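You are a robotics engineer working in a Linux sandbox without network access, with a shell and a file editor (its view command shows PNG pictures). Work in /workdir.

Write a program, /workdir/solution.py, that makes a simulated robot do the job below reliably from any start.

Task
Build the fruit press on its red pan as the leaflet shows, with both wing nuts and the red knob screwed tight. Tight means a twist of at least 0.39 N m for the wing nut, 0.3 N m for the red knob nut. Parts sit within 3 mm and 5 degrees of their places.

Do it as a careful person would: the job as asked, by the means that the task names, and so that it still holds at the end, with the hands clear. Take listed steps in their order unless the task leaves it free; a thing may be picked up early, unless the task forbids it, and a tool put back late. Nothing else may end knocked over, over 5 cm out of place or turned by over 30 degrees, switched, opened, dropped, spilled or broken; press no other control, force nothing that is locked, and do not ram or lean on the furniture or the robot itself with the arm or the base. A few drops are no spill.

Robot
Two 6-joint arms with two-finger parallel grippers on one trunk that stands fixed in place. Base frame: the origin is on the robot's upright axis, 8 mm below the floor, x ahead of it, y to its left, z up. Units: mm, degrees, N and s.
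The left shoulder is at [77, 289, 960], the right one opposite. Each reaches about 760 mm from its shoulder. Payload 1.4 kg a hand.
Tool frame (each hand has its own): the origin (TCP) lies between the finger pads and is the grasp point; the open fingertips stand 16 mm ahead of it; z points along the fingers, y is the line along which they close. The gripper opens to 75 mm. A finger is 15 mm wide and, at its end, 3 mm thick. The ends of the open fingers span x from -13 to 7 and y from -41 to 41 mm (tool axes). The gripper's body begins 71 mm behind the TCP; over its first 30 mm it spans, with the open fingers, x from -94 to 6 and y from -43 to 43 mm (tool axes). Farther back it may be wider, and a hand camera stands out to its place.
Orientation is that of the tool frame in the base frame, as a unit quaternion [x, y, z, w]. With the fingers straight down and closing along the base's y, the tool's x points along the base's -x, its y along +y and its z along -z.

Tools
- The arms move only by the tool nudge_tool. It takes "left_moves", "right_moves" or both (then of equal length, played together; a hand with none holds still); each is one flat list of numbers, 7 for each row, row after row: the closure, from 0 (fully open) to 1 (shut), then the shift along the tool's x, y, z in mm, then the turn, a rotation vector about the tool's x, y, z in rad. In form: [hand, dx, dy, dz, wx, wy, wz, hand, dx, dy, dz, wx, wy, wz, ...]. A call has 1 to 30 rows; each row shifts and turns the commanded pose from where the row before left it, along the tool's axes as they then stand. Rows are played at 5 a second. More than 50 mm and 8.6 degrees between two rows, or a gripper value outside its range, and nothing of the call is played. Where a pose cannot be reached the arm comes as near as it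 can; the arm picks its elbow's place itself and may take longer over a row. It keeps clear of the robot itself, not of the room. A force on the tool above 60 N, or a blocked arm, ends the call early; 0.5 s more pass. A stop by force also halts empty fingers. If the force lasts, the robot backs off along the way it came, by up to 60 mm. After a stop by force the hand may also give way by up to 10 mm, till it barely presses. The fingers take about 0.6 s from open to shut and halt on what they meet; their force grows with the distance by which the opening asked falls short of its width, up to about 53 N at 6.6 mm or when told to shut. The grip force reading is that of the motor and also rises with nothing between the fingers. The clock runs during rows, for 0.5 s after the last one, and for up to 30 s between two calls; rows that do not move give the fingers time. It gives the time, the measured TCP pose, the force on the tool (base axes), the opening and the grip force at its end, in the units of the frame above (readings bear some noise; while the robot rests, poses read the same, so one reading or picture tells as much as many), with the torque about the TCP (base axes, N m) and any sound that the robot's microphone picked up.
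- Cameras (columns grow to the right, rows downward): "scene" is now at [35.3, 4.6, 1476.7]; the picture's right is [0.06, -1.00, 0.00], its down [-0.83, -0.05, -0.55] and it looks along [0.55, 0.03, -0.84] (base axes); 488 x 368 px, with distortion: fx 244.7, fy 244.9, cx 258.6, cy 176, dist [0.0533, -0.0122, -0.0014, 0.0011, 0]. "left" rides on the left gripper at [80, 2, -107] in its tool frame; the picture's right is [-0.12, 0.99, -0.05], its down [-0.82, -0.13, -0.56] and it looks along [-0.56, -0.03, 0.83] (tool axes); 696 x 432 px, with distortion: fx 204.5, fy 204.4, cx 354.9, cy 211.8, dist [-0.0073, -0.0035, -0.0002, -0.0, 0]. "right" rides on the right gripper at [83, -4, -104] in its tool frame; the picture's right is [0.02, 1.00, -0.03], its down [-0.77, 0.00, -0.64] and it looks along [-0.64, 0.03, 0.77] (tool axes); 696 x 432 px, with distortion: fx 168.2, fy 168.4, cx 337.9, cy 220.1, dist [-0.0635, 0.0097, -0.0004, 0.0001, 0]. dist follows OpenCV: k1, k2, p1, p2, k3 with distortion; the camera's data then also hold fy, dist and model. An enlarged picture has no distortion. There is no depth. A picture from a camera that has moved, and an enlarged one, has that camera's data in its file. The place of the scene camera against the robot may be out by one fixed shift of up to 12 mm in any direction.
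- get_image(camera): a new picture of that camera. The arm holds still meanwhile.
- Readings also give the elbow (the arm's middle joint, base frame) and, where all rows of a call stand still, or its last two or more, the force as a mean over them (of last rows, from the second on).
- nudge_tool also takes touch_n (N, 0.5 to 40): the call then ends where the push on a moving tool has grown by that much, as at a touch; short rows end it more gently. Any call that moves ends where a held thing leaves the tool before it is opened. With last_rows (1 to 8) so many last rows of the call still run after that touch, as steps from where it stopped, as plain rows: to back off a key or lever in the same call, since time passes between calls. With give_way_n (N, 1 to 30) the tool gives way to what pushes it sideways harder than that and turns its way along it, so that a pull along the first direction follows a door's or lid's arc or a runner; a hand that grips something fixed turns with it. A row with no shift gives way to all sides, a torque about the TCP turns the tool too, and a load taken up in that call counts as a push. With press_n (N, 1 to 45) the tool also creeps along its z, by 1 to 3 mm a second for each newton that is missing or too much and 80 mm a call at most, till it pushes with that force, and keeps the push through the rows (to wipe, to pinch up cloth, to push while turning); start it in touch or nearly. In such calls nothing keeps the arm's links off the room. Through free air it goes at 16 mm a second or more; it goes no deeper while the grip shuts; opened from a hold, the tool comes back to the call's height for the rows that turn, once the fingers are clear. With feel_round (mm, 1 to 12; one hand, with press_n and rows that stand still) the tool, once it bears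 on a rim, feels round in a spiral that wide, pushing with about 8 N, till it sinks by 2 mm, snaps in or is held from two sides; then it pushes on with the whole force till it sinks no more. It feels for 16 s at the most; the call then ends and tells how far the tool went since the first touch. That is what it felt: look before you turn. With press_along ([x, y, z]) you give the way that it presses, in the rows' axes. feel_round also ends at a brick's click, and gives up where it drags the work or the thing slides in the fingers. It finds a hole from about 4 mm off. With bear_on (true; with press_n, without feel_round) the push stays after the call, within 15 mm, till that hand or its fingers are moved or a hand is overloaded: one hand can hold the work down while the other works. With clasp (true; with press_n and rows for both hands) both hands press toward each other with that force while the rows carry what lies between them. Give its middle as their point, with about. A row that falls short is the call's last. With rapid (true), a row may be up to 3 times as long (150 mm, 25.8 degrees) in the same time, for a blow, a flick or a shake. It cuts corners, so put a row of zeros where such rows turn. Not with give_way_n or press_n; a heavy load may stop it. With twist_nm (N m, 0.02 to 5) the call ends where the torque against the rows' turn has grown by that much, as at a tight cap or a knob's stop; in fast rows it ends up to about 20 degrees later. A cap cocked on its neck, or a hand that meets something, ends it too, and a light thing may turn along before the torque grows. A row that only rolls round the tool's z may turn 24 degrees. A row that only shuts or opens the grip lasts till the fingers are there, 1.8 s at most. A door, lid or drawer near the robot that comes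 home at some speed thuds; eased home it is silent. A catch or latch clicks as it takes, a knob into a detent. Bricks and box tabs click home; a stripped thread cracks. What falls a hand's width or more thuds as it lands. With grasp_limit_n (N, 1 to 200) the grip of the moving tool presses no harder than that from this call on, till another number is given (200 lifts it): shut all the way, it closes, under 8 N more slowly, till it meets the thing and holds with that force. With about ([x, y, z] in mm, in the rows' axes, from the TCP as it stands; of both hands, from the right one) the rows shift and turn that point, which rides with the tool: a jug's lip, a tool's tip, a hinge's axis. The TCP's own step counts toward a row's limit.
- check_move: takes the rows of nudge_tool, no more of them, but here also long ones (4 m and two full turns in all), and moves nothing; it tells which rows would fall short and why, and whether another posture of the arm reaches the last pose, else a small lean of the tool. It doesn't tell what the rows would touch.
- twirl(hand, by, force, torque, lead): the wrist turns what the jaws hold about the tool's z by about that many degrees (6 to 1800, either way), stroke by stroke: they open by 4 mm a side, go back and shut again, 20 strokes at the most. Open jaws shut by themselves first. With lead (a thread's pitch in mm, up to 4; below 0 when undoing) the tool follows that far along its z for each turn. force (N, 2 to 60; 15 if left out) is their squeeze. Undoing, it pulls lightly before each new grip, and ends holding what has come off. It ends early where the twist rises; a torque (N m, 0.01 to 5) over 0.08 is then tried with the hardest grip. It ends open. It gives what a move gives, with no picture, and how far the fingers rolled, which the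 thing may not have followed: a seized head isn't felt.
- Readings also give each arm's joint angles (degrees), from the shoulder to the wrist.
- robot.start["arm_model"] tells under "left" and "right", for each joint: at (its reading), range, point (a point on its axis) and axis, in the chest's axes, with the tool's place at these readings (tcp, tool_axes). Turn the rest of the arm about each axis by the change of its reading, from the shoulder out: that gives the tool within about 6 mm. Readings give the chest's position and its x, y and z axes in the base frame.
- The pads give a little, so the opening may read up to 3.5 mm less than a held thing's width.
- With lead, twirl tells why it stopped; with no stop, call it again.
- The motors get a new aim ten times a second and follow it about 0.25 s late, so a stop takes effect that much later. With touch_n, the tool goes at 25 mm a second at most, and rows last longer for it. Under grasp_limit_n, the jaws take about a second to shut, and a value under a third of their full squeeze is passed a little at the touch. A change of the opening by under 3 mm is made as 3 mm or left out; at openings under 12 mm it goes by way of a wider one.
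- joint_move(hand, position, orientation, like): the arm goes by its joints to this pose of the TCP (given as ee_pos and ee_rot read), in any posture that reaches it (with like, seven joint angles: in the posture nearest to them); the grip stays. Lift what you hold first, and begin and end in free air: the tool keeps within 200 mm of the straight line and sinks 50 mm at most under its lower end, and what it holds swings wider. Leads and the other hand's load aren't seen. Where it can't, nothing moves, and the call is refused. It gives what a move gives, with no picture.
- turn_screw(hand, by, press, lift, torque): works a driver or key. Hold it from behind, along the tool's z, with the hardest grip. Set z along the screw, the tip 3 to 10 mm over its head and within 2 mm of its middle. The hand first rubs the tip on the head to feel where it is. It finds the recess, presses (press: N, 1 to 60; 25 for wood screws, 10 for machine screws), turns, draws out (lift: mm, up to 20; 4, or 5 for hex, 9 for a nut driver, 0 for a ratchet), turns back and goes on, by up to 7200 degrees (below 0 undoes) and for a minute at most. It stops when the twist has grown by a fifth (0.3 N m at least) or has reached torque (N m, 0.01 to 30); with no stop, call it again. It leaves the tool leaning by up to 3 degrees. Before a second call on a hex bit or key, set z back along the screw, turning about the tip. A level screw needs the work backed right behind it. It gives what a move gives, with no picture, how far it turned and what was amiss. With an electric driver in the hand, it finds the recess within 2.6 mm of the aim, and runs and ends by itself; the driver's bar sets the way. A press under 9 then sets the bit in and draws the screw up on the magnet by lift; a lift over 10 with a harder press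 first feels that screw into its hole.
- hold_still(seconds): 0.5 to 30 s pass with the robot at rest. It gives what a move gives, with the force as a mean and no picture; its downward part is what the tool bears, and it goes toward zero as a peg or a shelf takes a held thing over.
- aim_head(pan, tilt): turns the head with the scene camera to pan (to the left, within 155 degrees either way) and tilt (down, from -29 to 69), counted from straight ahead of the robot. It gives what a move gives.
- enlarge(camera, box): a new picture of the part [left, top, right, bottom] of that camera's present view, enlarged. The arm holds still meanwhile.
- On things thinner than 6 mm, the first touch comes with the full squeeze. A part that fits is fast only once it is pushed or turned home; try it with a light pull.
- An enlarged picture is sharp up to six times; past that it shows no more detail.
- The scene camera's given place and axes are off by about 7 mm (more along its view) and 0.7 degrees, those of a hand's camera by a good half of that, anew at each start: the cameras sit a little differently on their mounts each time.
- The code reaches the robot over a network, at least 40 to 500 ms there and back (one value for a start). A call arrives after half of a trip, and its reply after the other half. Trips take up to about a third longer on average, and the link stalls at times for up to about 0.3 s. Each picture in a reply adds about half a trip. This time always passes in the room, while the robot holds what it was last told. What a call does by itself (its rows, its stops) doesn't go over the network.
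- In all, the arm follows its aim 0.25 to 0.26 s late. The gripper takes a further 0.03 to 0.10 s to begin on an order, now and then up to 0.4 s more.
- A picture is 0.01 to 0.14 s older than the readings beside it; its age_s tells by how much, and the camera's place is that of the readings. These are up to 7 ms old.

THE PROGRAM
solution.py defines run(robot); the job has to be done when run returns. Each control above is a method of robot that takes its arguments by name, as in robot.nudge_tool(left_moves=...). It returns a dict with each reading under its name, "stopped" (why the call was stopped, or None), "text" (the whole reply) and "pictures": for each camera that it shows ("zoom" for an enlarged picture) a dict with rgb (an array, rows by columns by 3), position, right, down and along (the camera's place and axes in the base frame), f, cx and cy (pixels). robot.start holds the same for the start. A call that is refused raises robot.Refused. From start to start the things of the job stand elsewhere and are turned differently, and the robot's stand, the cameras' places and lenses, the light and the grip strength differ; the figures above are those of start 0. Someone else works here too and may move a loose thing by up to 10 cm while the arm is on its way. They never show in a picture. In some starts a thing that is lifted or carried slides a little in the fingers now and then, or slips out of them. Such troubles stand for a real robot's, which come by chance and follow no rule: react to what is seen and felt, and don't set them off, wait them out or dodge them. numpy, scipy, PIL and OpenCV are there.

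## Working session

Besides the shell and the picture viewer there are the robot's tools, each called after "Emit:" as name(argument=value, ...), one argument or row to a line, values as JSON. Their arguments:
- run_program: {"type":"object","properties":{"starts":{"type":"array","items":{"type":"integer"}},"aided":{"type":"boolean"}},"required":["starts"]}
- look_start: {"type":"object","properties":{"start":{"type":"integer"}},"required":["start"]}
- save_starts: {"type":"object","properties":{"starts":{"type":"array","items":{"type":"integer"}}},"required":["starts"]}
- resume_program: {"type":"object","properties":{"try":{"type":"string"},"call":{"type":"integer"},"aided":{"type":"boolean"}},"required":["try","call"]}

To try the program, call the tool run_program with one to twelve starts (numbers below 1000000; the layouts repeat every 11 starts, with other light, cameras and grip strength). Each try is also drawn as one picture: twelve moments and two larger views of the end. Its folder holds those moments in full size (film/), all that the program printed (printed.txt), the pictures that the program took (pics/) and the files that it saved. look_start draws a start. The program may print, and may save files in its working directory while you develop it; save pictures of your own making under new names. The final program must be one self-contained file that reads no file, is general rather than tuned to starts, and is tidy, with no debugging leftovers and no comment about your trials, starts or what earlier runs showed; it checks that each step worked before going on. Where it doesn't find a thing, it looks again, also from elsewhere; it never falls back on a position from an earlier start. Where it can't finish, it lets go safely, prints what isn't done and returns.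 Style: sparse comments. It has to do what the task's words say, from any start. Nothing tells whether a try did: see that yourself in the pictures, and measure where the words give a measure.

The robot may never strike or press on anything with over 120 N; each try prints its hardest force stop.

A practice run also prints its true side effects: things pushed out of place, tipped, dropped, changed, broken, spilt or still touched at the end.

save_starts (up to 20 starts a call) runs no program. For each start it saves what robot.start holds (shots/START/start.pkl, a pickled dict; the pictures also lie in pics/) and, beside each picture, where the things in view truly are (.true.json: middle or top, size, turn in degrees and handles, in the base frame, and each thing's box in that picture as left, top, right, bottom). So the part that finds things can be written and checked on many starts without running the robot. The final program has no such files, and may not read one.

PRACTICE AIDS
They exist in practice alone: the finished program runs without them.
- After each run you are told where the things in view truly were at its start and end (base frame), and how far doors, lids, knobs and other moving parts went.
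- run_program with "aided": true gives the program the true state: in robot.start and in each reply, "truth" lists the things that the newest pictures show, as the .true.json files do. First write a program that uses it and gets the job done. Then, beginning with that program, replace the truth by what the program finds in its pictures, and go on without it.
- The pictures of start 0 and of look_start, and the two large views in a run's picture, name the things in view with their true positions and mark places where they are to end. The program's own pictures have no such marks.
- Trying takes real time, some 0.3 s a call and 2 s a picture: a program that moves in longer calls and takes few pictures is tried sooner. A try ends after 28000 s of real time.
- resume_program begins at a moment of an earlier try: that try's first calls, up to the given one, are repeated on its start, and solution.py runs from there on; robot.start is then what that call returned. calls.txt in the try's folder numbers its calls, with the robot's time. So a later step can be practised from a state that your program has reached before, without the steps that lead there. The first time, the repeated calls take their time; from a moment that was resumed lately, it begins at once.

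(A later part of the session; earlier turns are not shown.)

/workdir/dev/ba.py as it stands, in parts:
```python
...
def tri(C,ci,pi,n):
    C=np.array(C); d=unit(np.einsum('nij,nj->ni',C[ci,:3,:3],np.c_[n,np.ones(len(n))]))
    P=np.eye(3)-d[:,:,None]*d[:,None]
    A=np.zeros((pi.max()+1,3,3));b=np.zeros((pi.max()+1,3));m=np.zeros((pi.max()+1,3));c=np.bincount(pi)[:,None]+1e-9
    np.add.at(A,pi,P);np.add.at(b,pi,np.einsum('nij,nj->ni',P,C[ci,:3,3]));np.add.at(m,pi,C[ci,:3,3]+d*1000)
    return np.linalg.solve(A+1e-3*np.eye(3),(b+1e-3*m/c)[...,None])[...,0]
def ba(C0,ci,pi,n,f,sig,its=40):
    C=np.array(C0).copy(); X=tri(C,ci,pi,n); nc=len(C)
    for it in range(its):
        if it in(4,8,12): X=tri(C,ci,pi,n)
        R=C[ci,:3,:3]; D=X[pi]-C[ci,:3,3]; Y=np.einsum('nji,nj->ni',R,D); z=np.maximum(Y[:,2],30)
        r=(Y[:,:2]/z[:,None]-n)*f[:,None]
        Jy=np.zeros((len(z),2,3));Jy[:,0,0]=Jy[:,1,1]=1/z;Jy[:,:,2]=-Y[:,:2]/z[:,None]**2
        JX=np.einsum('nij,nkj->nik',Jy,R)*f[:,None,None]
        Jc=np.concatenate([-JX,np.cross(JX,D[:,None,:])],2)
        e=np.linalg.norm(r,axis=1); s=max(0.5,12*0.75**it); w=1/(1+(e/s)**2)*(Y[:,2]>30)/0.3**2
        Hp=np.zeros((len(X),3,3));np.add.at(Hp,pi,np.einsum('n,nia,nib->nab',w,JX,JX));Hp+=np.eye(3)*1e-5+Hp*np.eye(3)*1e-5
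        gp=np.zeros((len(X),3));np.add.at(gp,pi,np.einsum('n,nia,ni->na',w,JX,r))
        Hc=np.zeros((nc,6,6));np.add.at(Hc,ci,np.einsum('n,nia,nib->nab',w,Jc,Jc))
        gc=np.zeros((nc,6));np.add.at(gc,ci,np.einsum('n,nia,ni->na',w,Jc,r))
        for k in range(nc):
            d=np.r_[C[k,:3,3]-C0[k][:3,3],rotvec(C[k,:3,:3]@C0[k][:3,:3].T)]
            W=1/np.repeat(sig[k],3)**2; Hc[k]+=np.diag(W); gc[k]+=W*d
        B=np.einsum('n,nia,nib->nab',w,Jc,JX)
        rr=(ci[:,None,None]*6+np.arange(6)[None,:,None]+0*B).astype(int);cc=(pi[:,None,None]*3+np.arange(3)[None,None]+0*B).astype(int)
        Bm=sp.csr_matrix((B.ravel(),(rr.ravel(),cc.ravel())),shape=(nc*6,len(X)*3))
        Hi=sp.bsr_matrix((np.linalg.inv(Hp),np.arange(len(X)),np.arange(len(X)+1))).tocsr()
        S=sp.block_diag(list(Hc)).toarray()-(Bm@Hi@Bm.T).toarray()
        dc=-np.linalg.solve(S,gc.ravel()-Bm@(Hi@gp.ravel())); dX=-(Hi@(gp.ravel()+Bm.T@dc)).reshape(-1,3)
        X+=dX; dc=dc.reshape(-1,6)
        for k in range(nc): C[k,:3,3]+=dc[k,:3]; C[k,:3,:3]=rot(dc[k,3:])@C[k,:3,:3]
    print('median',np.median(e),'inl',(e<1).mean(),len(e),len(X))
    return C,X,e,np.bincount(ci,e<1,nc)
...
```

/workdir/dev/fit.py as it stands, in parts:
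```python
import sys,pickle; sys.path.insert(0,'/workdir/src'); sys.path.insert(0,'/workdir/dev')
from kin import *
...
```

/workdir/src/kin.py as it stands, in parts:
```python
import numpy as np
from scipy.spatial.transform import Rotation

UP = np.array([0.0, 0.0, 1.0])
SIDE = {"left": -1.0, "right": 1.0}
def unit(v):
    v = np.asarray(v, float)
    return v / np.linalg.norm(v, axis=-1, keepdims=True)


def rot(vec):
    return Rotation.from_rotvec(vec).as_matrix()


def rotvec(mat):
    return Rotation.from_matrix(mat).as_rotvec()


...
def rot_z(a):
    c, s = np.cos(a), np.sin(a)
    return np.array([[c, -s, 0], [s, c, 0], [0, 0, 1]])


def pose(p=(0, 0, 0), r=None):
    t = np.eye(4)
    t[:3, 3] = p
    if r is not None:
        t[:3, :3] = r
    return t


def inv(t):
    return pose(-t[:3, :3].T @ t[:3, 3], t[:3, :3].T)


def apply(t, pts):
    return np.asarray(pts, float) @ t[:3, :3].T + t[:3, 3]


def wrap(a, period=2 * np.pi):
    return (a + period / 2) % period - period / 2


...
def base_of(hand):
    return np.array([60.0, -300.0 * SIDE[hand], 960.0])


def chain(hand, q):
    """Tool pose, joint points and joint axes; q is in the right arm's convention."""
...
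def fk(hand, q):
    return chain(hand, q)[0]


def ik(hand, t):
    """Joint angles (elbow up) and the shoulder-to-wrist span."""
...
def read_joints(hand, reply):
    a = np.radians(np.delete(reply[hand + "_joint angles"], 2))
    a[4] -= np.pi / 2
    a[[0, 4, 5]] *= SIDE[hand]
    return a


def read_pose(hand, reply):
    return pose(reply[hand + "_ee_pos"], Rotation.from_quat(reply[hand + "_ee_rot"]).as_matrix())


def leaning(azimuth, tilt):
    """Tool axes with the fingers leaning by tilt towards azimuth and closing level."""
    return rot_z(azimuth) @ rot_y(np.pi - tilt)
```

```bash
cd /workdir; cat > src/head.py <<'E'
"""Builds the fruit press shown on the leaflet."""
import itertools

import cv2
import numpy as np
from scipy import ndimage, sparse
from scipy.spatial import ConvexHull
from scipy.spatial.transform import Rotation

E
python3 - <<'E'
s=open('/workdir/src/kin.py').read()
s=s.replace("import numpy as np\nfrom scipy.spatial.transform import Rotation\n\n","")
s=s.replace('''def wrap(a''','''def nudged(t, step):
    """t shifted by step[:3] and turned by step[3:] about its own origin, in outer axes."""
    return pose(t[:3, 3] + step[:3], rot(step[3:6]) @ t[:3, :3])


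def gap(a, b):
    """The step that takes b to a."""
    return np.r_[a[:3, 3] - b[:3, 3], rotvec(a[:3, :3] @ b[:3, :3].T)]


def wrap(a''')
open('/workdir/src/kin.py','w').write(s)
E
cp src/kin.py src/kin_new.py; (echo "import numpy as np"; echo "from scipy.spatial.transform import Rotation"; cat src/kin_new.py) > dev/kin.py; rm src/kin_new.py; sed -i "s#sys.path.insert(0,'/workdir/src')#sys.path.insert(0,'/workdir/dev')#" dev/*.py
cat > src/arm.py <<'E'


class Trouble(Exception):
    """A step didn't work."""


PLAY = np.radians(0.09)
JOINT_LOW = np.radians([-140, -60, 16, -85, -80, -115])
JOINT_HIGH = np.radians([140, 110, 165, 85, 80, 115])
FULL_SPAN = 513.0


def sag(hand, q):
    """How far the links hang beyond the motors' readings."""
    tool, points, axes = chain(hand, q)
    masses = [(1, 1.5, (points[1] + points[2]) / 2), (2, 1.0, (points[2] + points[3]) / 2),
              (3, 0.45, points[3]), (4, 0.4, points[4]), (5, 1.0, points[4] + 60 * tool[:3, 2])]
    torque = np.zeros(6)
    for last, mass, at in masses:
        lever = at - points[:last + 1]
        torque[:last + 1] += 0.00981 * mass * (axes[:last + 1, 1] * lever[:, 0] - axes[:last + 1, 0] * lever[:, 1])
    angles = torque * [0, 0.035, 0, 0.29, 0.6, 0]
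    angles[4] += 0.1 * np.tanh(torque[4] / 0.05)
    return np.radians(angles)


def fused_joints(hand, reply):
    """Joint angles from the rounded joint and pose readings together."""
    q = read_joints(hand, reply)
    tool, points, axes = chain(hand, q)
    jacobian = np.vstack([np.cross(axes, tool[:3, 3] - points).T, axes.T, np.eye(6)])
    weight = 1 / np.r_[[0.12] * 3, [0.0007] * 3, [0.0006] * 6]
    miss = np.r_[gap(read_pose(hand, reply), tool), np.zeros(6)]
    return q + np.linalg.lstsq(jacobian * weight[:, None], miss * weight, rcond=None)[0]


def camera_pose(picture):
    u, _, v = np.linalg.svd(np.column_stack([picture["right"], picture["down"], picture["along"]]))
    return pose(picture["position"], u @ v)


def eased(count):
    """Fractions of a path that start and end slowly."""
    speed = np.minimum(1, np.minimum(np.arange(1, count + 1), np.arange(count, 0, -1)) / 2.5)
    return np.cumsum(speed) / speed.sum()


class Arm:
    """One arm: the commanded pose, the readings, and the calibrated model of where it truly is."""

    def __init__(self, rig, hand):
        self.rig, self.hand = rig, hand
        start = rig.robot.start
        self.q = fused_joints(hand, start)
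        self.aim = fk(hand, self.q)
        self.offset, self.base = np.zeros(6), np.eye(4)
        self.mount = inv(self.aim) @ camera_pose(start["pictures"][hand])
        self.bias = np.zeros(6)
        self.slack, self.closure, self.width = 0.0, 0.0, start[hand + "_width"]
        self.force, self.torque = np.zeros(3), np.zeros(3)
        self.goal = self.tool()
        self.held = None

    def true_pose(self, q, slack=0.0):
        return self.base @ fk(self.hand, q + self.offset + sag(self.hand, q + self.offset) + [slack, 0, 0, 0, 0, 0])

    def tool(self):
        return self.true_pose(self.q, self.slack)

    def joints_for(self, tool):
        q = ik(self.hand, inv(self.base) @ tool)[0]
        return q - self.offset - sag(self.hand, q)

    def margin(self, tool):
        """Degrees left to the nearest joint limit or to full stretch; negative when out of reach."""
        q, span = ik(self.hand, inv(self.base) @ tool)
        if span > FULL_SPAN:
            return FULL_SPAN - span - 1
        q = q - self.offset
        left = np.minimum(q - JOINT_LOW, JOINT_HIGH - q)
        left[2] -= np.radians(10)
        return np.degrees(left.min())

    def note(self, reply, passed=()):
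        q = fused_joints(self.hand, reply)
        last = self.q[0]
        for angle in [a for a in passed if abs(a - q[0]) > 6 * PLAY] + [q[0]]:
            self.slack = float(np.clip(self.slack - (angle - last), -PLAY, PLAY))
            last = angle
        self.q = q
        self.width = reply[self.hand + "_width"]
        self.force = np.array(reply[self.hand + "_ft_force"])
        self.torque = np.array(reply[self.hand + "_ft_torque"])

    def run(self, joints, rest=1, **options):
        """Plays motor joint angles, one row each; tells why it stopped, if it did."""
        joints = list(joints) + [joints[-1]] * rest
        for first in range(0, len(joints), 30):
            rows, batch = [], joints[first:first + 30]
            for q in batch:
                target = fk(self.hand, q + self.bias)
                step = inv(self.aim) @ target
                rows += [self.closure, *step[:3, 3], *rotvec(step[:3, :3])]
                self.aim = target
            reply = self.rig.robot.nudge_tool(**{self.hand + "_moves": [float(x) for x in rows]}, **options)
            self.rig.note(reply, self, [q[0] for q in batch])
            if reply["stopped"]:
                self.aim, self.bias, self.goal = fk(self.hand, self.q), np.zeros(6), self.tool()
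                return reply["stopped"]
        return None

    def follow(self, path, speed=40.0, turn=0.14, **options):
        """Moves along path(0..1), which gives motor joint angles, within so many mm and rad a row."""
        marks = np.linspace(0, 1, 41)
        poses = [fk(self.hand, path(s)) for s in marks]
        steps = np.array([gap(b, a) for a, b in zip(poses, poses[1:])])
        cost = np.maximum(np.linalg.norm(steps[:, :3], axis=1) / speed, np.linalg.norm(steps[:, 3:], axis=1) / turn)
        total = np.r_[0, np.cumsum(cost + 1e-6)]
        count = int(np.ceil(total[-1] + min(1.8, total[-1] * 1.2) + 0.01))
        joints = [path(s) for s in np.interp(eased(count) * total[-1], total, marks)]
        self.goal = self.true_pose(joints[-1])
        return self.run(joints, **options)

    def swing(self, *stops, **options):
        """Through the given motor joint angles, straight in joint space."""
        corners = np.array([ik(self.hand, self.aim)[0], *stops])
        self.bias = np.zeros(6)
        marks = np.r_[0, np.cumsum(np.abs(np.diff(corners, axis=0)).max(axis=1) + 1e-6)]
        return self.follow(lambda s: np.array([np.interp(s * marks[-1], marks, c) for c in corners.T]), **options)

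    def glide(self, target, speed=20.0, **options):
        """In a straight line to a true tool pose."""
        start = self.goal
        step = gap(target, start)
        return self.follow(lambda s: self.joints_for(nudged(start, s * step)), speed, **options)

    def open_to(self, width, rest=2, **options):
        self.closure = float(np.clip(1 - width / 75, 0, 1))
        return self.run([ik(self.hand, self.aim)[0] - self.bias], rest, **options)


class Rig:
    """The robot: both arms and the scene camera."""

    def __init__(self, robot):
        self.robot = robot
        self.arms = {hand: Arm(self, hand) for hand in SIDE}
        self.scene = camera_pose(robot.start["pictures"]["scene"])
        self.lens = {name: {k: v for k, v in picture.items() if k != "rgb"} | {"size": picture["rgb"].shape[1::-1]}
                     for name, picture in robot.start["pictures"].items()}
        self.reply = robot.start

    def note(self, reply, mover=None, passed=()):
        self.reply = reply
        for arm in self.arms.values():
            arm.note(reply, passed if arm is mover else ())

    def camera(self, name):
        return self.scene if name == "scene" else self.arms[name].tool() @ self.arms[name].mount

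    def rebase(self, change):
        self.scene = change @ self.scene
        for arm in self.arms.values():
            arm.base, arm.goal = change @ arm.base, change @ arm.goal
E
cat > src/view.py <<'E'


def lens_matrix(lens):
    return np.array([[lens["f"], 0, lens["cx"] - 0.5], [0, lens.get("fy", lens["f"]), lens["cy"] - 0.5], [0, 0, 1]])


def distorted(lens, rays):
    points = np.c_[rays, np.ones(len(rays))]
    return cv2.projectPoints(points, np.zeros(3), np.zeros(3), lens_matrix(lens),
                             np.array(lens.get("dist", [0] * 5), float))[0][:, 0]


class View:
    """An undistorted picture with the pose of its camera and whatever of the robot blocks it."""

    def __init__(self, rgb, f, centre, camera, valid=None):
        self.rgb, self.f, self.centre, self.pose = rgb, f, np.asarray(centre, float), camera
        self.valid = np.ones(rgb.shape[:2], bool) if valid is None else valid
        self.blocks = []
        self._tone = None

    @classmethod
    def of(cls, picture, camera):
        rgb, matrix = picture["rgb"], lens_matrix(picture)
        valid = None
        if "dist" in picture:
            flat = matrix.copy()
            flat[1, 1] = flat[0, 0]
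            u, v = cv2.initUndistortRectifyMap(matrix, np.array(picture["dist"], float), None, flat,
                                               rgb.shape[1::-1], cv2.CV_32FC1)
            valid = (u > 0) & (v > 0) & (u < rgb.shape[1] - 1) & (v < rgb.shape[0] - 1)
            rgb = cv2.remap(rgb, u, v, cv2.INTER_CUBIC, borderMode=cv2.BORDER_REPLICATE)
        return cls(rgb, picture["f"], matrix[:2, 2], camera, valid)

    @property
    def eye(self):
        return self.pose[:3, 3]

    def project(self, points):
        local = apply(inv(self.pose), points)
        depth = np.maximum(local[..., 2], 1e-3)
        return local[..., :2] / depth[..., None] * self.f + self.centre, local[..., 2]

    def inside(self, uv, border=2):
        height, width = self.valid.shape
        u, v = uv[..., 0], uv[..., 1]
        ok = (u >= border) & (v >= border) & (u < width - border - 1) & (v < height - border - 1)
        return ok & self.valid[np.clip(v, 0, height - 1).astype(int), np.clip(u, 0, width - 1).astype(int)]

    def on_plane(self, uv, z):
        rays = np.c_[(np.atleast_2d(uv) - self.centre) / self.f, np.ones(len(np.atleast_2d(uv)))] @ self.pose[:3, :3].T
        return self.eye + rays * ((z - self.eye[2]) / rays[:, 2:])


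def features(view, keep):
    grey = cv2.cvtColor(view.rgb, cv2.COLOR_RGB2GRAY)
    sift = cv2.SIFT_create(2000, contrastThreshold=0.02, enable_precise_upscale=True)
    keys, codes = sift.detectAndCompute(grey, (keep & view.valid).astype(np.uint8))
    if len(keys) < 20:
        return np.zeros((0, 2)), np.zeros((0, 128), np.float32), np.zeros(0)
    rays = (np.array([k.pt for k in keys]) - view.centre) / view.f
    weight = view.f / np.sqrt(np.maximum(1, np.array([k.size for k in keys]) / 4))
    return rays, np.sqrt(codes / codes.sum(axis=1, keepdims=True)), weight


def tracks(views, found):
    """Chains matching features; gives each sighting's view, point number, ray and weight."""
    first = np.cumsum([0] + [len(f[0]) for f in found])
    links = []
    for i, j in itertools.combinations(range(len(views)), 2):
        if views[i].pose[:3, 2] @ views[j].pose[:3, 2] < 0.4 or min(len(found[i][0]), len(found[j][0])) < 20:
            continue
        likeness = found[i][1] @ found[j][1].T
        rows, best = np.arange(len(likeness)), likeness.argmax(axis=1)
        top = likeness[rows, best]
        mutual = likeness.max(axis=0)[best] <= top
        likeness[rows, best] = 0
        good = np.flatnonzero(mutual & (1 - top < 0.68 * (1 - likeness.max(axis=1))))
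        if len(good) < 14:
            continue
        _, agree = cv2.findEssentialMat(found[i][0][good], found[j][0][best[good]], np.eye(3), cv2.USAC_ACCURATE,
                                        0.999, 1 / min(views[i].f, views[j].f))
        if agree is not None and agree.sum() >= 13 and agree.mean() > 0.35:
            links += [(-top[k], first[i] + k, first[j] + best[k]) for k in good[agree[:, 0] > 0]]
    owner = np.repeat(np.arange(len(views)), np.diff(first))
    group = {}
    for _, a, b in sorted(links):
        one, other = group.setdefault(a, {owner[a]: a}), group.setdefault(b, {owner[b]: b})
        if not one.keys() & other.keys():
            one.update(other)
            group.update({k: one for k in other.values()})
    chains = [list(g.values()) for g in {id(g): g for g in group.values()}.values() if len(g) >= 2]
    if len(chains) < 100:
        raise Trouble("the cameras show too little to calibrate the arms")
    members = np.concatenate(chains)
    number = np.repeat(np.arange(len(chains)), [len(c) for c in chains])
    return (owner[members], number, np.vstack([f[0] for f in found])[members],
            np.concatenate([f[2] for f in found])[members])


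def summed(index, values, count):
    total = np.zeros((count,) + values.shape[1:])
    np.add.at(total, index, values)
    return total


def triangulate(cameras, seen_by, number, rays):
    count = number.max() + 1
    way = unit(np.einsum("nij,nj->ni", cameras[seen_by, :3, :3], np.c_[rays, np.ones(len(rays))]))
    across = np.eye(3) - way[:, :, None] * way[:, None]
    eyes = cameras[seen_by, :3, 3]
    lhs = summed(number, across + 3e-4 * np.eye(3), count)
    rhs = summed(number, np.einsum("nij,nj->ni", across, eyes) + 3e-4 * (eyes + 1000 * way), count)
    return np.linalg.solve(lhs, rhs[..., None])[..., 0]


def adjust(model, spread, firmness, seen_by, number, rays, weight):
    """Bundle adjustment in which model(errors) predicts the cameras to within firmness."""
    errors = np.zeros(len(spread))
    cameras = model(errors)
    size, count = 6 * len(cameras), number.max() + 1
    tie = 1 / np.ravel(firmness) ** 2
    rows = np.broadcast_to(6 * seen_by[:, None, None] + np.arange(6)[:, None], (len(rays), 6, 3)).ravel()
    columns = np.broadcast_to(3 * number[:, None, None] + np.arange(3), (len(rays), 6, 3)).ravel()
    for turn in range(32):
        expected = model(errors)
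        if turn in (0, 3, 6, 10, 14, 20):
            points = triangulate(cameras, seen_by, number, rays)
            slope = np.column_stack([np.ravel([gap(a, b) for a, b in zip(model(errors + 0.01 * d), expected)]) /
                                     (0.01 * s) for d, s in zip(np.diag(spread), spread)])
        axes = cameras[seen_by, :3, :3]
        reach = points[number] - cameras[seen_by, :3, 3]
        local = np.einsum("nji,nj->ni", axes, reach)
        depth = np.maximum(local[:, 2:], 40)
        miss = (local[:, :2] / depth - rays) * weight[:, None]
        by_local = np.concatenate([np.tile(np.eye(2), (len(rays), 1, 1)), -(local[:, :2] / depth)[..., None]], axis=2)
        by_point = np.einsum("nij,nkj->nik", by_local, axes) * (weight[:, None] / depth)[..., None]
        by_camera = np.concatenate([-by_point, np.cross(by_point, reach[:, None])], axis=2)
        off = np.linalg.norm(miss, axis=1)
        trust = (local[:, 2] > 40) / (1 + (off / max(0.5, 15 * 0.78 ** turn)) ** 2) / 0.4 ** 2
        pair = lambda a, b: np.einsum("n,nia,nib->nab", trust, a, b)
        pull = lambda a: np.einsum("n,nia,ni->na", trust, a, miss)
        point_block = summed(number, pair(by_point, by_point), count)
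        point_block = np.linalg.inv(point_block * (1 + 1e-5 * np.eye(3)) + 1e-5 * np.eye(3))
        point_block = sparse.bsr_matrix((point_block, np.arange(count), np.arange(count + 1))).tocsr()
        point_pull = summed(number, pull(by_point), count).ravel()
        mixed = sparse.csr_matrix((pair(by_camera, by_point).ravel(), (rows, columns)), shape=(size, 3 * count))
        link = np.hstack([np.eye(size), -slope])
        stray = np.ravel([gap(a, b) for a, b in zip(cameras, expected)])
        lhs = link.T @ (link * tie[:, None]) + np.diag(np.r_[np.zeros(size), spread ** -2])
        rhs = link.T @ (tie * stray) + np.r_[np.zeros(size), errors / spread ** 2]
        lhs[:size, :size] += (sparse.block_diag(list(summed(seen_by, pair(by_camera, by_camera), len(cameras)))) -
                              mixed @ point_block @ mixed.T).toarray()
        rhs[:size] += summed(seen_by, pull(by_camera), len(cameras)).ravel() - mixed @ (point_block @ point_pull)
        step = -np.linalg.solve(lhs, rhs)
        points = points - (point_block @ (point_pull + mixed.T @ step[:size])).reshape(-1, 3)
        cameras = np.array([nudged(c, d) for c, d in zip(cameras, step[:size].reshape(-1, 6))])
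        errors = errors + step[size:]
    return errors, cameras, np.bincount(seen_by, off < 1, len(cameras))


def calibrate(rig, shots, scene_view):
    """Finds the arms' joint offsets, bases and camera mounts, and the scene camera's pose, from pictures of the room."""
    views = [view for _, _, _, view in shots] + [scene_view]
    found = []
    for arm, _, _, view in shots:
        dark = np.percentile([v.rgb.max(axis=2) for a, _, _, v in shots if a is arm], 70, axis=0) < 105
        dark[:int(view.centre[1] - 0.15 * view.f)] = False
        found.append(features(view, cv2.dilate(dark.astype(np.uint8), np.ones((21, 21))) == 0))
    found.append(features(scene_view, True))
    arms = list(rig.arms.values())
    mounts, scene = [arm.mount for arm in arms], rig.scene
    spread = np.r_[np.tile(np.r_[np.radians([0.3, 0.7, 0.7, 2.5, 2.5, 3]), [8] * 3, [0.012] * 3, 3, 3, 6, [0.008] * 3], 2),
                   [7] * 3, [0.01] * 3]

    def model(errors):
        for arm, mount, own in zip(arms, mounts, errors[:36].reshape(2, 18)):
            arm.offset = own[:6]
            arm.base = nudged(pose(base_of(arm.hand)), own[6:12]) @ pose(-base_of(arm.hand))
            arm.mount = mount @ nudged(np.eye(4), own[12:])
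        return np.array([arm.true_pose(q, slack) @ arm.mount for arm, q, slack, _ in shots] +
                        [nudged(scene, errors[36:])])

    firmness = [[0.35] * 3 + [0.0012] * 3] * len(views)
    errors, cameras, support = adjust(model, spread, firmness, *tracks(views, found))
    model(errors)
    for view, camera in zip(views, cameras):
        view.pose = camera
    rig.scene = cameras[-1]
    for arm in arms:
        arm.goal = arm.true_pose(ik(arm.hand, arm.aim)[0])
    return support
E
cat > build.py <<'E'
import sys,os
MODS=[m for m in ['head','kin','arm','view','shapes','fit','survey','plan','job'] if os.path.exists(f'/workdir/src/{m}.py')]
src=''.join(open(f'/workdir/src/{m}.py').read() for m in MODS)
open('/workdir/dev/lib.py','w').write(src)
extra=''.join('\n\n'+open(f).read() for f in sys.argv[1:])
open('/workdir/solution.py','w').write(src+extra)
E
python3 build.py
cat > dev/tcal.py <<'E'
import sys,pickle,time; sys.path.insert(0,'/workdir/dev')
from lib import *
np.set_printoptions(precision=2,suppress=True,linewidth=200)
def mosaic(ps,cam,f=900):
    lo=np.min([[-p['cx']/p['f'],-p['cy']/p['f']] for p in ps],0);hi=np.max([[(488-p['cx'])/p['f'],(372-p['cy'])/p['f']] for p in ps],0)
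    size=tuple(((hi-lo)*f).astype(int)); c=-lo*f; out=np.zeros(size[::-1]+(3,),np.uint8); val=np.zeros(size[::-1],bool)
    for p in ps:
        k=f/p['f']; M=np.array([[k,0,c[0]-k*(p['cx']-.5)],[0,k,c[1]-k*(p['cy']-.5)]])
        w=cv2.warpAffine(p['rgb'],M,size,flags=cv2.INTER_CUBIC,borderMode=cv2.BORDER_REPLICATE); m=cv2.warpAffine(np.ones(p['rgb'].shape[:2],np.uint8),M,size,flags=0)>0
        out[m]=w[m]; val|=m
    return View(out,f,c,cam,val)
st=int(sys.argv[1]); run=f'runs/005_start{st}'
d=pickle.load(open(run+'/data.pkl','rb')); b=pickle.load(open(run+'/ba.pkl','rb'))
class R: start=pickle.load(open(f'shots/{st}/start.pkl','rb'))
for n in map(int,sys.argv[2:]):
    rig=Rig(R); al=[]
    for i,o in enumerate(d['out']):
        a=rig.arms[o['h']]; a.note(o['r']); al.append((a,a.q,a.slack,View.of(o['pic'],camera_pose(o['pic']))))
    I=[int(k)+o for o in (0,36) for k in np.linspace(0,35,n)]
    t=time.time(); sup=calibrate(rig,[al[i] for i in I],mosaic(d['sc'][1:],rig.scene)); print(n,'time',time.time()-t,sup.astype(int))
    J=[i for i in range(72) if b['cnt'][i]>200]
    P=np.array([al[i][0].true_pose(al[i][1],al[i][2])@al[i][0].mount for i in J]); Q=b['C'][J]
    pts=lambda T:np.vstack([T[:,:3,3],T[:,:3,3]+200*T[:,:3,2]])
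    A,B=pts(P),pts(Q); Rr=Rotation.align_vectors(B-B.mean(0),A-A.mean(0))[0].as_matrix(); G=pose(B.mean(0)-Rr@A.mean(0),Rr)
    E=np.array([gap(G@p,q) for p,q in zip(P,Q)]); E[:,3:]=np.degrees(E[:,3:])
    print(' rms',np.sqrt((E**2).mean(0)),'max',abs(E).max(0),'scene',gap(G@rig.scene,b['C'][73:].mean(0) if 0 else b['C'][75])*[1,1,1,57,57,57])
    for a in rig.arms.values(): print('  ',np.degrees(a.offset),gap(a.base@pose(base_of(a.hand)),pose(base_of(a.hand)))*[1,1,1,57,57,57],a.mount[:3,3])
E
python3 dev/tcal.py 0 7 10 14 > tmp/o0.txt 2>&1 & python3 dev/tcal.py 2 7 10 14 > tmp/o2.txt 2>&1; wait; cat tmp/o0.txt tmp/o2.txt
```

```text
7 time 10.417945384979248 [329 238 136 198 289 192  41  90 356 145 177 373   0 178 265]
 rms [0.51 0.83 0.5  0.07 0.04 0.07] max [1.27 2.91 1.3  0.22 0.1  0.18] scene [ 0.91  0.48 -0.85 -0.    0.01 -0.04]
   [-0.04  0.54 -0.05  0.18 -0.22 -2.28] [-2.91  1.58  3.58  0.06 -0.11 -0.22] [  75.42    3.8  -106.42]
   [-0.01  0.8   0.41  1.9  -0.53  4.24] [ 4.8  -5.17 -0.93  0.05 -0.65 -0.07] [  81.01   -2.11 -105.05]
10 time 17.29793095588684 [465 380 282 289 356 476 457 389 341 123 343  66 369 206 266 610 453  94 116 231 294]
 rms [0.34 0.79 0.42 0.04 0.06 0.07] max [0.83 2.81 1.26 0.1  0.13 0.17] scene [ 0.86  1.45  0.04 -0.08  0.01 -0.06]
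   [-0.03  0.33 -0.08  0.39 -0.26 -2.25] [-2.9   1.02  0.23  0.17 -0.06 -0.13] [  74.58    4.13 -109.39]
   [-0.02  0.91  0.73  1.51 -0.58  4.07] [ 4.09 -4.1   1.02  0.22 -0.64 -0.09] [  81.46   -1.72 -104.7 ]
14 time 24.762686491012573 [459 394 354 288 490 574 237 407 183 520 587 341 109 145 442 127 360 473 240 129 386 474 607 638 583  31 504 186 309]
 rms [0.42 1.05 0.42 0.04 0.04 0.07] max [1.14 2.84 1.2  0.11 0.09 0.15] scene [ 1.92  0.63 -2.79 -0.01 -0.02 -0.01]
   [ 0.    0.21  0.31  0.17 -0.17 -2.22] [-5.64  0.97  3.46  0.17 -0.05  0.  ] [  74.49    4.01 -108.07]
   [-0.02  1.02  0.24  1.94 -0.69  4.02] [ 2.3  -2.82  0.16  0.12 -0.6  -0.1 ] [  80.94   -1.82 -105.69]
7 time 8.486806392669678 [262 192 275 304 175 236 315 261 328 260 233 309   0 251 373]
 rms [0.48 1.15 0.43 0.07 0.08 0.08] max [1.3  3.87 1.21 0.23 0.24 0.23] scene [ 3.22  0.01 -1.43  0.02  0.08 -0.02]
   [-0.11  0.08  0.26  3.1  -2.24  1.43] [ 4.26  2.07 -0.83 -0.15 -0.37 -0.6 ] [  81.5    11.13 -108.88]
   [-0.06  0.04  0.15 -1.1  -3.07  0.2 ] [-7.37  0.99  0.57 -0.29 -0.73 -0.29] [ 76.32 -10.78 -98.86]
10 time 14.578832864761353 [501 467 559 486 567 463 257 283 484 199 390  46 289 239 244 504 271  59 140 327 365]
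 rms [0.42 0.61 0.3  0.07 0.06 0.08] max [1.18 2.14 0.74 0.27 0.13 0.25] scene [ 0.35  0.43 -0.13 -0.03  0.02 -0.02]
   [-0.08  0.13  0.94  2.36 -2.    1.45] [ 4.4   3.39  0.87 -0.01 -0.37 -0.44] [  82.62   10.94 -106.95]
   [-0.05  0.28  0.39 -1.54 -3.    0.12] [-8.1  -0.16  1.93 -0.28 -0.6  -0.28] [ 76.81 -10.87 -96.84]
14 time 23.887305736541748 [563 766 442 508 393 705 537 491 403 199 352 223 512 363 467 265 340 401 217 116 326 351 537 471 400  60 323 370 438]
 rms [0.44 0.71 0.3  0.06 0.06 0.08] max [1.39 2.28 0.77 0.23 0.16 0.21] scene [ 0.18  0.46 -1.97  0.01 -0.08 -0.03]
   [-0.06 -0.03  0.01  3.43 -2.16  1.49] [ 3.88  4.41 -2.03  0.07 -0.34 -0.29] [  81.5    11.11 -108.85]
   [-0.03  0.44  0.13 -1.46 -3.03  0.08] [-7.64  3.28  3.2  -0.17 -0.58 -0.16] [ 76.33 -10.92 -98.59]
```

```bash
cd /workdir; cat > dev/optposes.py <<'E'
import sys; sys.path.insert(0,'/workdir/dev')
from lib import *
np.set_printoptions(precision=2,suppress=True,linewidth=200)
h='right'; rng=np.random.default_rng(0)
M=pose([83,-5,-106],np.column_stack([[0,1,0],[-.79,0,-.61],[-.61,0,.79]]))
spread=np.r_[np.radians([0.3,0.7,0.7,2.5,2.5,3]),[8]*3,[0.012]*3,3,3,6,[0.008]*3]
def cam(q,e,tool=False):
    T=nudged(pose(base_of(h)),e[6:12])@pose(-base_of(h))@fk(h,q+e[:6])
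    return T if tool else T@M@nudged(np.eye(4),e[12:])
def J(q,tool=False): 
    c=cam(q,np.zeros(18),tool); return np.column_stack([gap(cam(q,d*0.01,tool),c)/0.01 for d in np.diag(spread)])
def okq(q,sp,m=6): return sp<505 and np.all(q>JOINT_LOW+np.radians(m)) and np.all(q<JOINT_HIGH-np.radians(m))
cand=[]
while len(cand)<1500:
    p=np.array([rng.uniform(250,570),rng.uniform(-480,120),rng.uniform(1000,1130)])
    R=leaning(rng.uniform(-np.pi,np.pi),rng.uniform(0,1.0)); R=R@rot_z(rng.uniform(-np.pi,np.pi))
    T=pose(p,R); q,sp=ik(h,T)
    if not okq(q,sp) or q[0]>1.0 or q[0]<-0.6: continue
    C=T@M; a=C[:3,2]
    low=apply(T,[[0,45,16],[0,-45,16],[-94,65,-71],[-94,-65,-71],[100,0,-90]])[:,2].min()
    if low<980 or C[2,3]>1180 or a[2]>-0.4: continue
    v=inv(C); up=apply(v,[[520,-120,760]])[0]
    if up[2]<0 or abs(up[0]/up[2])>0.6 or not -0.55<up[1]/up[2]<0.05: continue
    cand.append(q)
work=[]
while len(work)<60:
    p=np.array([rng.uniform(300,760),rng.uniform(-500,150),rng.uniform(770,980)]); a=np.arctan2(p[1]+300,p[0]-60)
    T=pose(p,leaning(a+rng.uniform(-.9,.9),rng.uniform(0.1,1.1))); q,sp=ik(h,T)
    if okq(q,sp,0): work.append(J(q,True)[:3])
W=np.vstack(work); Wn=W.T@W/len(work)
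sg=np.r_[[0.5]*3,[0.0012]*3][:,None]
I=np.array([(lambda j:j.T@j)(J(q)/sg) for q in cand])
N=11; sel=list(rng.choice(len(cand),N,False))
cost=lambda H:np.trace(np.linalg.solve(H,np.broadcast_to(Wn,H.shape)),axis1=-2,axis2=-1)
for it in range(5):
    for k in range(N):
        H=np.eye(18)+I[[s for i,s in enumerate(sel) if i!=k]].sum(0); c=cost(H+I)
        for i,s in enumerate(sel):
            if i!=k: c[np.abs(np.array(cand)-cand[s]).max(1)<0.45]=1e9
        sel[k]=int(c.argmin())
    print(np.sqrt(c.min()))
Q=[cand[s] for s in sel]; park=np.radians([-60,0,95,70,0,0])
d=lambda a,b:np.abs((a-b)*[2,1.5,1,1,1,.8]).max()
best=(1e9,)
for t in range(300):
    o=list(rng.permutation(N)); L=lambda o:sum(d(a,b) for a,b in zip([park]+[Q[i] for i in o],[Q[i] for i in o]+[park]))
    imp=True
    while imp and t<30:
        imp=False
        for i in range(N):
            for j in range(i+2,N+1):
                n=o[:i]+o[i:j][::-1]+o[j:]
                if L(n)<L(o)-1e-9:o=n;imp=True
    if L(o)<best[0]:best=(L(o),o)
pr=park
for i in best[1]:
    T=fk(h,Q[i]); low=min(apply(fk(h,pr+(Q[i]-pr)*s),[[0,45,16],[0,-45,16],[-94,65,-71],[-94,-65,-71],[100,0,-90]])[:,2].min() for s in np.linspace(0,1,15)); pr=Q[i]
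    print(np.degrees(Q[i]).round().astype(int).tolist(),T[:3,3].round(),(T@M)[:3,3].round(),(T@M)[:3,2],round(low))
print(fk(h,park)[:3,3])
E
python3 dev/optposes.py
```

```text
0.6312655281153612
0.6312655281153612
0.6312655281153612
0.6312655281153612
0.6312655281153612
[-31, -22, 97, 71, -7, -61] [ 276. -450. 1114.] [ 160. -482. 1173.] [ 0.88  0.2  -0.43] 1003
[-9, 31, 57, 79, -27, -102] [ 523. -336. 1025.] [ 512. -455. 1087.] [ 0.12  0.88 -0.45] 996
[51, 30, 77, 72, 53, -83] [ 435.  -90. 1030.] [ 406.  -72. 1161.] [ 0.25 -0.11 -0.96] 968
[46, 1, 113, 63, 45, -83] [ 358. -203. 1017.] [ 338. -201. 1150.] [ 0.18  0.01 -0.98] 993
[43, -9, 124, 16, 34, -76] [ 413. -148. 1041.] [ 337. -231. 1116.] [ 0.58  0.61 -0.53] 980
[10, -39, 116, 65, 22, -51] [ 262. -358. 1089.] [ 155. -401. 1157.] [ 0.82  0.3  -0.49] 995
[49, -41, 140, 28, 15, 101] [ 256.  -73. 1041.] [ 136.  -49. 1098.] [ 0.87 -0.19 -0.46] 992
[44, 27, 48, 79, 19, 91] [ 407.   17. 1096.] [ 303.   73. 1160.] [ 0.75 -0.44 -0.5 ] 995
[6, 2, 105, 49, -51, 32] [ 354. -122. 1048.] [ 254. -190. 1109.] [ 0.73  0.49 -0.48] 1002
[-10, 12, 104, 61, -57, 108] [ 426. -200. 1038.] [ 432. -247. 1165.] [-0.07  0.36 -0.93] 987
[-24, 14, 103, 77, -45, 72] [ 374. -280. 1003.] [ 368. -299. 1136.] [ 0.01  0.16 -0.99] 982
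[ 204.48 -550.25 1018.93]
```

```bash
cd /workdir; cat >> src/view.py <<'E'


def box_around(rig, name, points, most):
    """The box of a camera's plain picture that holds the points, enlarging no more than most times."""
    lens = rig.lens[name]
    local = apply(inv(rig.camera(name)), points)
    rays = local[:, :2] / np.maximum(local[:, 2:], 20)
    size = np.array(lens["size"])
    uv = np.clip(distorted(lens, np.clip(rays, -0.55 * size / lens["f"], 0.55 * size / lens["f"])), 0, size)
    half = np.maximum(np.ptp(uv, axis=0), size / most) / 2
    middle = np.clip((uv.min(axis=0) + uv.max(axis=0)) / 2, half, size - half)
    return middle - half, middle + half


def enlarged(rig, name, low, high):
    box = [int(v) for v in np.r_[np.floor(low), np.ceil(high)].clip(0, np.tile(rig.lens[name]["size"], 2))]
    return View.of(rig.robot.enlarge(camera=name, box=box)["pictures"]["zoom"], rig.camera(name))


def mosaic(rig, points, f):
    """One scene picture of focal length f, put together from enlargements that cover the points."""
    lens = rig.lens["scene"]
    low, high = box_around(rig, "scene", points, 6)
    tile = np.array(lens["size"]) * lens["f"] / f
    counts = np.maximum(1, np.ceil((high - low) / tile - 0.1)).astype(int)
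    step = (high - low) / counts
    tiles = [enlarged(rig, "scene", low + step * k - 2, low + step * np.add(k, 1) + 2) for k in np.ndindex(*counts)]
    if len(tiles) == 1:
        return tiles[0]
    corners = np.array([(np.array([[0, 0], t.rgb.shape[1::-1]]) - t.centre) / t.f for t in tiles]).reshape(-1, 2)
    centre, size = -corners.min(axis=0) * f, tuple(int(v) for v in np.ptp(corners, axis=0) * f)
    total, weight = np.zeros(size[::-1] + (3,), np.float32), np.zeros(size[::-1], np.float32)
    for view in tiles:
        warp = np.c_[np.eye(2) * f / view.f, centre - view.centre * f / view.f]
        fade = np.minimum(ndimage.distance_transform_edt(np.pad(view.valid, 1))[1:-1, 1:-1] - 1, 12)
        fade = cv2.warpAffine(fade.astype(np.float32), warp, size)
        total += fade[..., None] * cv2.warpAffine(view.rgb, warp, size, flags=cv2.INTER_CUBIC,
                                                  borderMode=cv2.BORDER_REPLICATE)
        weight += fade
    rgb = np.clip(total / np.maximum(weight, 1e-6)[..., None], 0, 255).astype(np.uint8)
    return View(rgb, f, centre, rig.scene, ndimage.binary_erosion(weight > 0.5, iterations=3))


PARK = np.radians([-60, 0, 95, 70, 0, 0])
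CALIBRATION = np.radians([
    [-31, -22, 97, 71, -7, -61], [-9, 31, 57, 79, -27, -102], [46, 1, 113, 63, 45, -83], [51, 30, 77, 72, 53, -83],
    [43, -9, 124, 16, 34, -76], [10, -39, 116, 65, 22, -51], [49, -41, 140, 28, 15, 101], [44, 27, 48, 79, 19, 91],
    [6, 2, 105, 49, -51, 32], [-10, 12, 104, 61, -57, 108], [-24, 14, 103, 77, -45, 72]])


def mirrored(arm, q):
    side = SIDE[arm.hand]
    return q * [side, 1, 1, 1, side, side]


def tour(rig):
    """Pictures from many postures high over the table; leaves both arms parked."""
    shots = []
    for arm in rig.arms.values():
        arm.swing(mirrored(arm, PARK))
    for arm in rig.arms.values():
        for q in CALIBRATION:
            arm.swing(mirrored(arm, q), rest=2)
            picture = rig.robot.get_image(camera=arm.hand)["pictures"][arm.hand]
            shots.append((arm, arm.q, arm.slack, View.of(picture, camera_pose(picture))))
        arm.swing(mirrored(arm, PARK))
    return shots
E
cat > tmp/common.py <<'E'
import pickle, time
np.set_printoptions(precision=2,suppress=True,linewidth=200)
def state(rig): return dict(scene=rig.scene,arms={h:{k:v for k,v in a.__dict__.items() if k!='rig'} for h,a in rig.arms.items()})
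def vd(v): return {k:x for k,x in v.__dict__.items() if k in('rgb','f','centre','pose','valid')}
E
cat > tmp/t4.py <<'E'
def run(robot):
    rig=Rig(robot); shots=tour(rig)
    sv=mosaic(rig,np.array([[x,y,z] for x in (320,800) for y in (-380,520) for z in (745,800)]),950)
    print(calibrate(rig,shots,sv).astype(int))
    out=[dict(name='cal',h=s[0].hand,v=vd(s[3])) for s in shots]+[dict(name='scene',h='scene',v=vd(sv))]
    L,R=rig.arms['left'],rig.arms['right']
    def shoot(a,name,X,rad,most=7):
        h=a if a=='scene' else a.hand
        C=rig.camera(h); y=apply(inv(C),X)
        l=rig.lens[h]
        if y[2]<20 or abs(y[0]/y[2])*l['f']>l['size'][0]*.46 or abs(y[1]/y[2])*l['f']>l['size'][1]*.46: return
        pts=np.array(X)+rad*np.vstack([C[:3,:2].T,-C[:3,:2].T])
        v=enlarged(rig,h,*box_around(rig,h,pts,most))
        out.append(dict(h=h,name=name,v=vd(v),T={k:a.tool() for k,a in rig.arms.items()},w={k:a.width for k,a in rig.arms.items()}))
    def view(a,az,tilt,roll,p):
        R_=leaning(np.radians(az),np.radians(tilt))@rot_z(np.radians(roll)); T=pose(p,R_)
        if a.margin(T)<0: print('notok',az,tilt,roll,p); return False
        def high(T):
            q=a.joints_for(T)
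            while fk(a.hand,q)[2,3]<1020: q=q-np.radians([0,1,0,0,0,0])
            return q
        a.swing(high(a.goal),high(T),a.joints_for(T),rest=2); return True
    front=[('bar',[381,52,800],95),('spindle',[381,52,825],40),('nutL',[343,135,762],28),('knob',[345,48,762],25),('nutR',[352,3,762],28)]
    for az,t,ro,p in [(-30,5,0,[400,40,900]),(-30,5,80,[350,60,900]),(-30,5,-80,[360,60,900]),(-30,30,0,[340,70,890]),(-70,25,0,[340,60,880]),(10,25,0,[350,60,880]),(-30,25,0,[290,110,830])]:
        if view(L,az,t,ro,p):
            for f in front: shoot(L,*f)
    for az,t,ro,p in [(-20,40,0,[560,100,980]),(-20,10,0,[450,130,930]),(-10,30,0,[470,100,880]),(-60,25,0,[500,150,975])]:
        if view(L,az,t,ro,p):
            shoot(L,'pan',[570,83,760],105); shoot(L,'rodL',[580,170,915],22); shoot(L,'rodR',[561,-5,915],22)
    for az,t,ro,p in [(10,0,0,[440,380,880]),(10,5,90,[420,330,880]),(10,20,0,[400,380,840])]:
        if view(L,az,t,ro,p): shoot(L,'hoop',[414,365,762],90); shoot(L,'hoopeye',[411,277,762],30)
    for az,t,ro,p in [(10,20,0,[570,390,870]),(10,15,80,[560,360,870]),(10,35,0,[530,380,850])]:
        if view(L,az,t,ro,p): shoot(L,'ring',[574,381,762],90); shoot(L,'ringeye',[519,313,762],30)
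    view(L,10,20,0,[380,380,1000]); L.swing(mirrored(L,PARK))
    rt=[('plate',[408,-158,815],80),('handle',[385,-275,765],50),('sleeveS',[477,-321,774],30),('sleeveL',[522,-255,783],40),('stave',[573,-178,800],55),('stave',[472,-121,800],55)]
    for az,t,ro,p in [(10,5,0,[440,-250,920]),(10,5,-90,[420,-220,920]),(10,25,0,[330,-270,850]),(50,30,0,[380,-290,900])]:
        if view(R,az,t,ro,p):
            for f in rt: shoot(R,*f)
    view(R,10,20,0,[380,-300,1000]); R.swing(mirrored(R,PARK))
    for f in front+rt+[('pan',[570,83,800],130),('ring',[574,381,762],90),('hoop',[414,365,762],90)]: shoot('scene',*f,most=6)
    def show(a,d,p,eye):
        best=(-99,None); w=unit(np.array(p)-eye); d=unit(d)
        R0=Rotation.align_vectors([w],[d])[0].as_matrix()
        for k in range(72):
            Rk=rot(w*k*np.pi/36)@R0; T=pose(np.array(p)+Rk@[20,0,50],Rk)
            if T[2,3]>1000 and a.margin(T)>best[0]: best=(a.margin(T),T)
        if best[0]<0: print('cannot show',d,best[0]); return False
        a.swing(a.joints_for(best[1]),rest=2); return True
    for d in ([0,1,0],[0,-1,0],[1,0,0],[-1,0,0],[1,0,1],[1,1,0.3],[-1,1,0],[1,0,-0.5]):
        for p in ([450,60,1110],[350,0,1150],[300,50,1100],[250,50,1200]):
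            if show(L,d,p,rig.scene[:3,3]):
                shoot('scene','grip',apply(L.tool(),[-10,0,-90]),130); shoot('scene','fing',apply(L.tool(),[-15,0,-30]),55); break
    L.open_to(0,4); shoot('scene','gripc',apply(L.tool(),[-10,0,-70]),110); shoot(L,'self',apply(L.tool(),[-15,0,-30]),75)
    L.open_to(75,4); shoot(L,'self',apply(L.tool(),[-15,0,-30]),75);shoot(R,'self',apply(R.tool(),[-15,0,-30]),75)
    pickle.dump(out,open('data.pkl','wb'))
E
python3 build.py tmp/common.py tmp/t4.py
```

```text
(no output)
```

Emit:
run_program(
  starts=[0],
  aided=true,
)

```text
start 0: the program ran to its end; ended at 247 s after 201 calls; force stops 0; side effects: none; picture: runs/007_start0/film.png
truly, at the start (base frame, mm): press pan middle [570.0, 83.0, 839.0], turned -96.0 degrees; foot ring middle [574.0, 381.0, 762.0], turned -129.0 degrees; oak stave middle [499.0, -147.0, 800.0], turned -137.0 degrees; oak stave middle [573.0, -178.0, 800.0], turned -81.0 degrees; oak stave middle [472.0, -121.0, 800.0], turned 86.0 degrees; oak stave middle [688.0, -291.0, 795.0], turned 127.0 degrees; oak stave middle [663.0, -112.0, 795.0], turned 3.0 degrees; oak stave middle [727.0, -131.0, 795.0], turned -101.0 degrees; oak stave middle [772.0, -175.0, 795.0], turned 62.0 degrees; oak stave middle [678.0, -192.0, 795.0], turned 173.0 degrees; long sleeve middle [522.0, -255.0, 783.0], turned 155.0 degrees; short sleeve middle [468.0, -259.0, 774.0], turned -105.0 degrees; long sleeve middle [487.0, -203.0, 783.0], turned -140.0 degrees; short sleeve middle [477.0, -321.0, 774.0], turned -8.0 degrees; top hoop middle [414.0, 365.0, 762.0], turned -92.0 degrees; press plate middle [408.0, -158.0, 815.0], turned 114.0 degrees
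truly, at the end (base frame, mm): press pan middle [570.0, 83.0, 839.0], turned -96.0 degrees; foot ring middle [574.0, 381.0, 762.0], turned -129.0 degrees; oak stave middle [499.0, -147.0, 800.0], turned -137.0 degrees; oak stave middle [573.0, -178.0, 800.0], turned -81.0 degrees; oak stave middle [472.0, -121.0, 800.0], turned 86.0 degrees; oak stave middle [688.0, -291.0, 795.0], turned 127.0 degrees; oak stave middle [663.0, -112.0, 795.0], turned 3.0 degrees; oak stave middle [727.0, -131.0, 795.0], turned -101.0 degrees; oak stave middle [772.0, -175.0, 795.0], turned 62.0 degrees; oak stave middle [678.0, -192.0, 795.0], turned 173.0 degrees; long sleeve middle [522.0, -255.0, 783.0], turned 155.0 degrees; short sleeve middle [468.0, -259.0, 774.0], turned -105.0 degrees; long sleeve middle [487.0, -203.0, 783.0], turned -140.0 degrees; short sleeve middle [477.0, -321.0, 774.0], turned -8.0 degrees; top hoop middle [414.0, 365.0, 762.0], turned -92.0 degrees; press plate middle [408.0, -158.0, 815.0], turned 114.0 degrees
[298 206 395 377 346 270 336 321 294 253 334 224  25 371 376 242 277 309 365 238 172 116 341]
cannot show [ 0. -1.  0.] -6.359211128378633
cannot show [ 0. -1.  0.] -6.365157213770038
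cannot show [ 0. -1.  0.] -5.2695517711847515
cannot show [ 0. -1.  0.] -3.0089250926749855
cannot show [ 0.89  0.   -0.45] -1.2044096029437696
cannot show [ 0.89  0.   -0.45] -8.090557899113492
cannot show [ 0.89  0.   -0.45] -3.416670953903008
```

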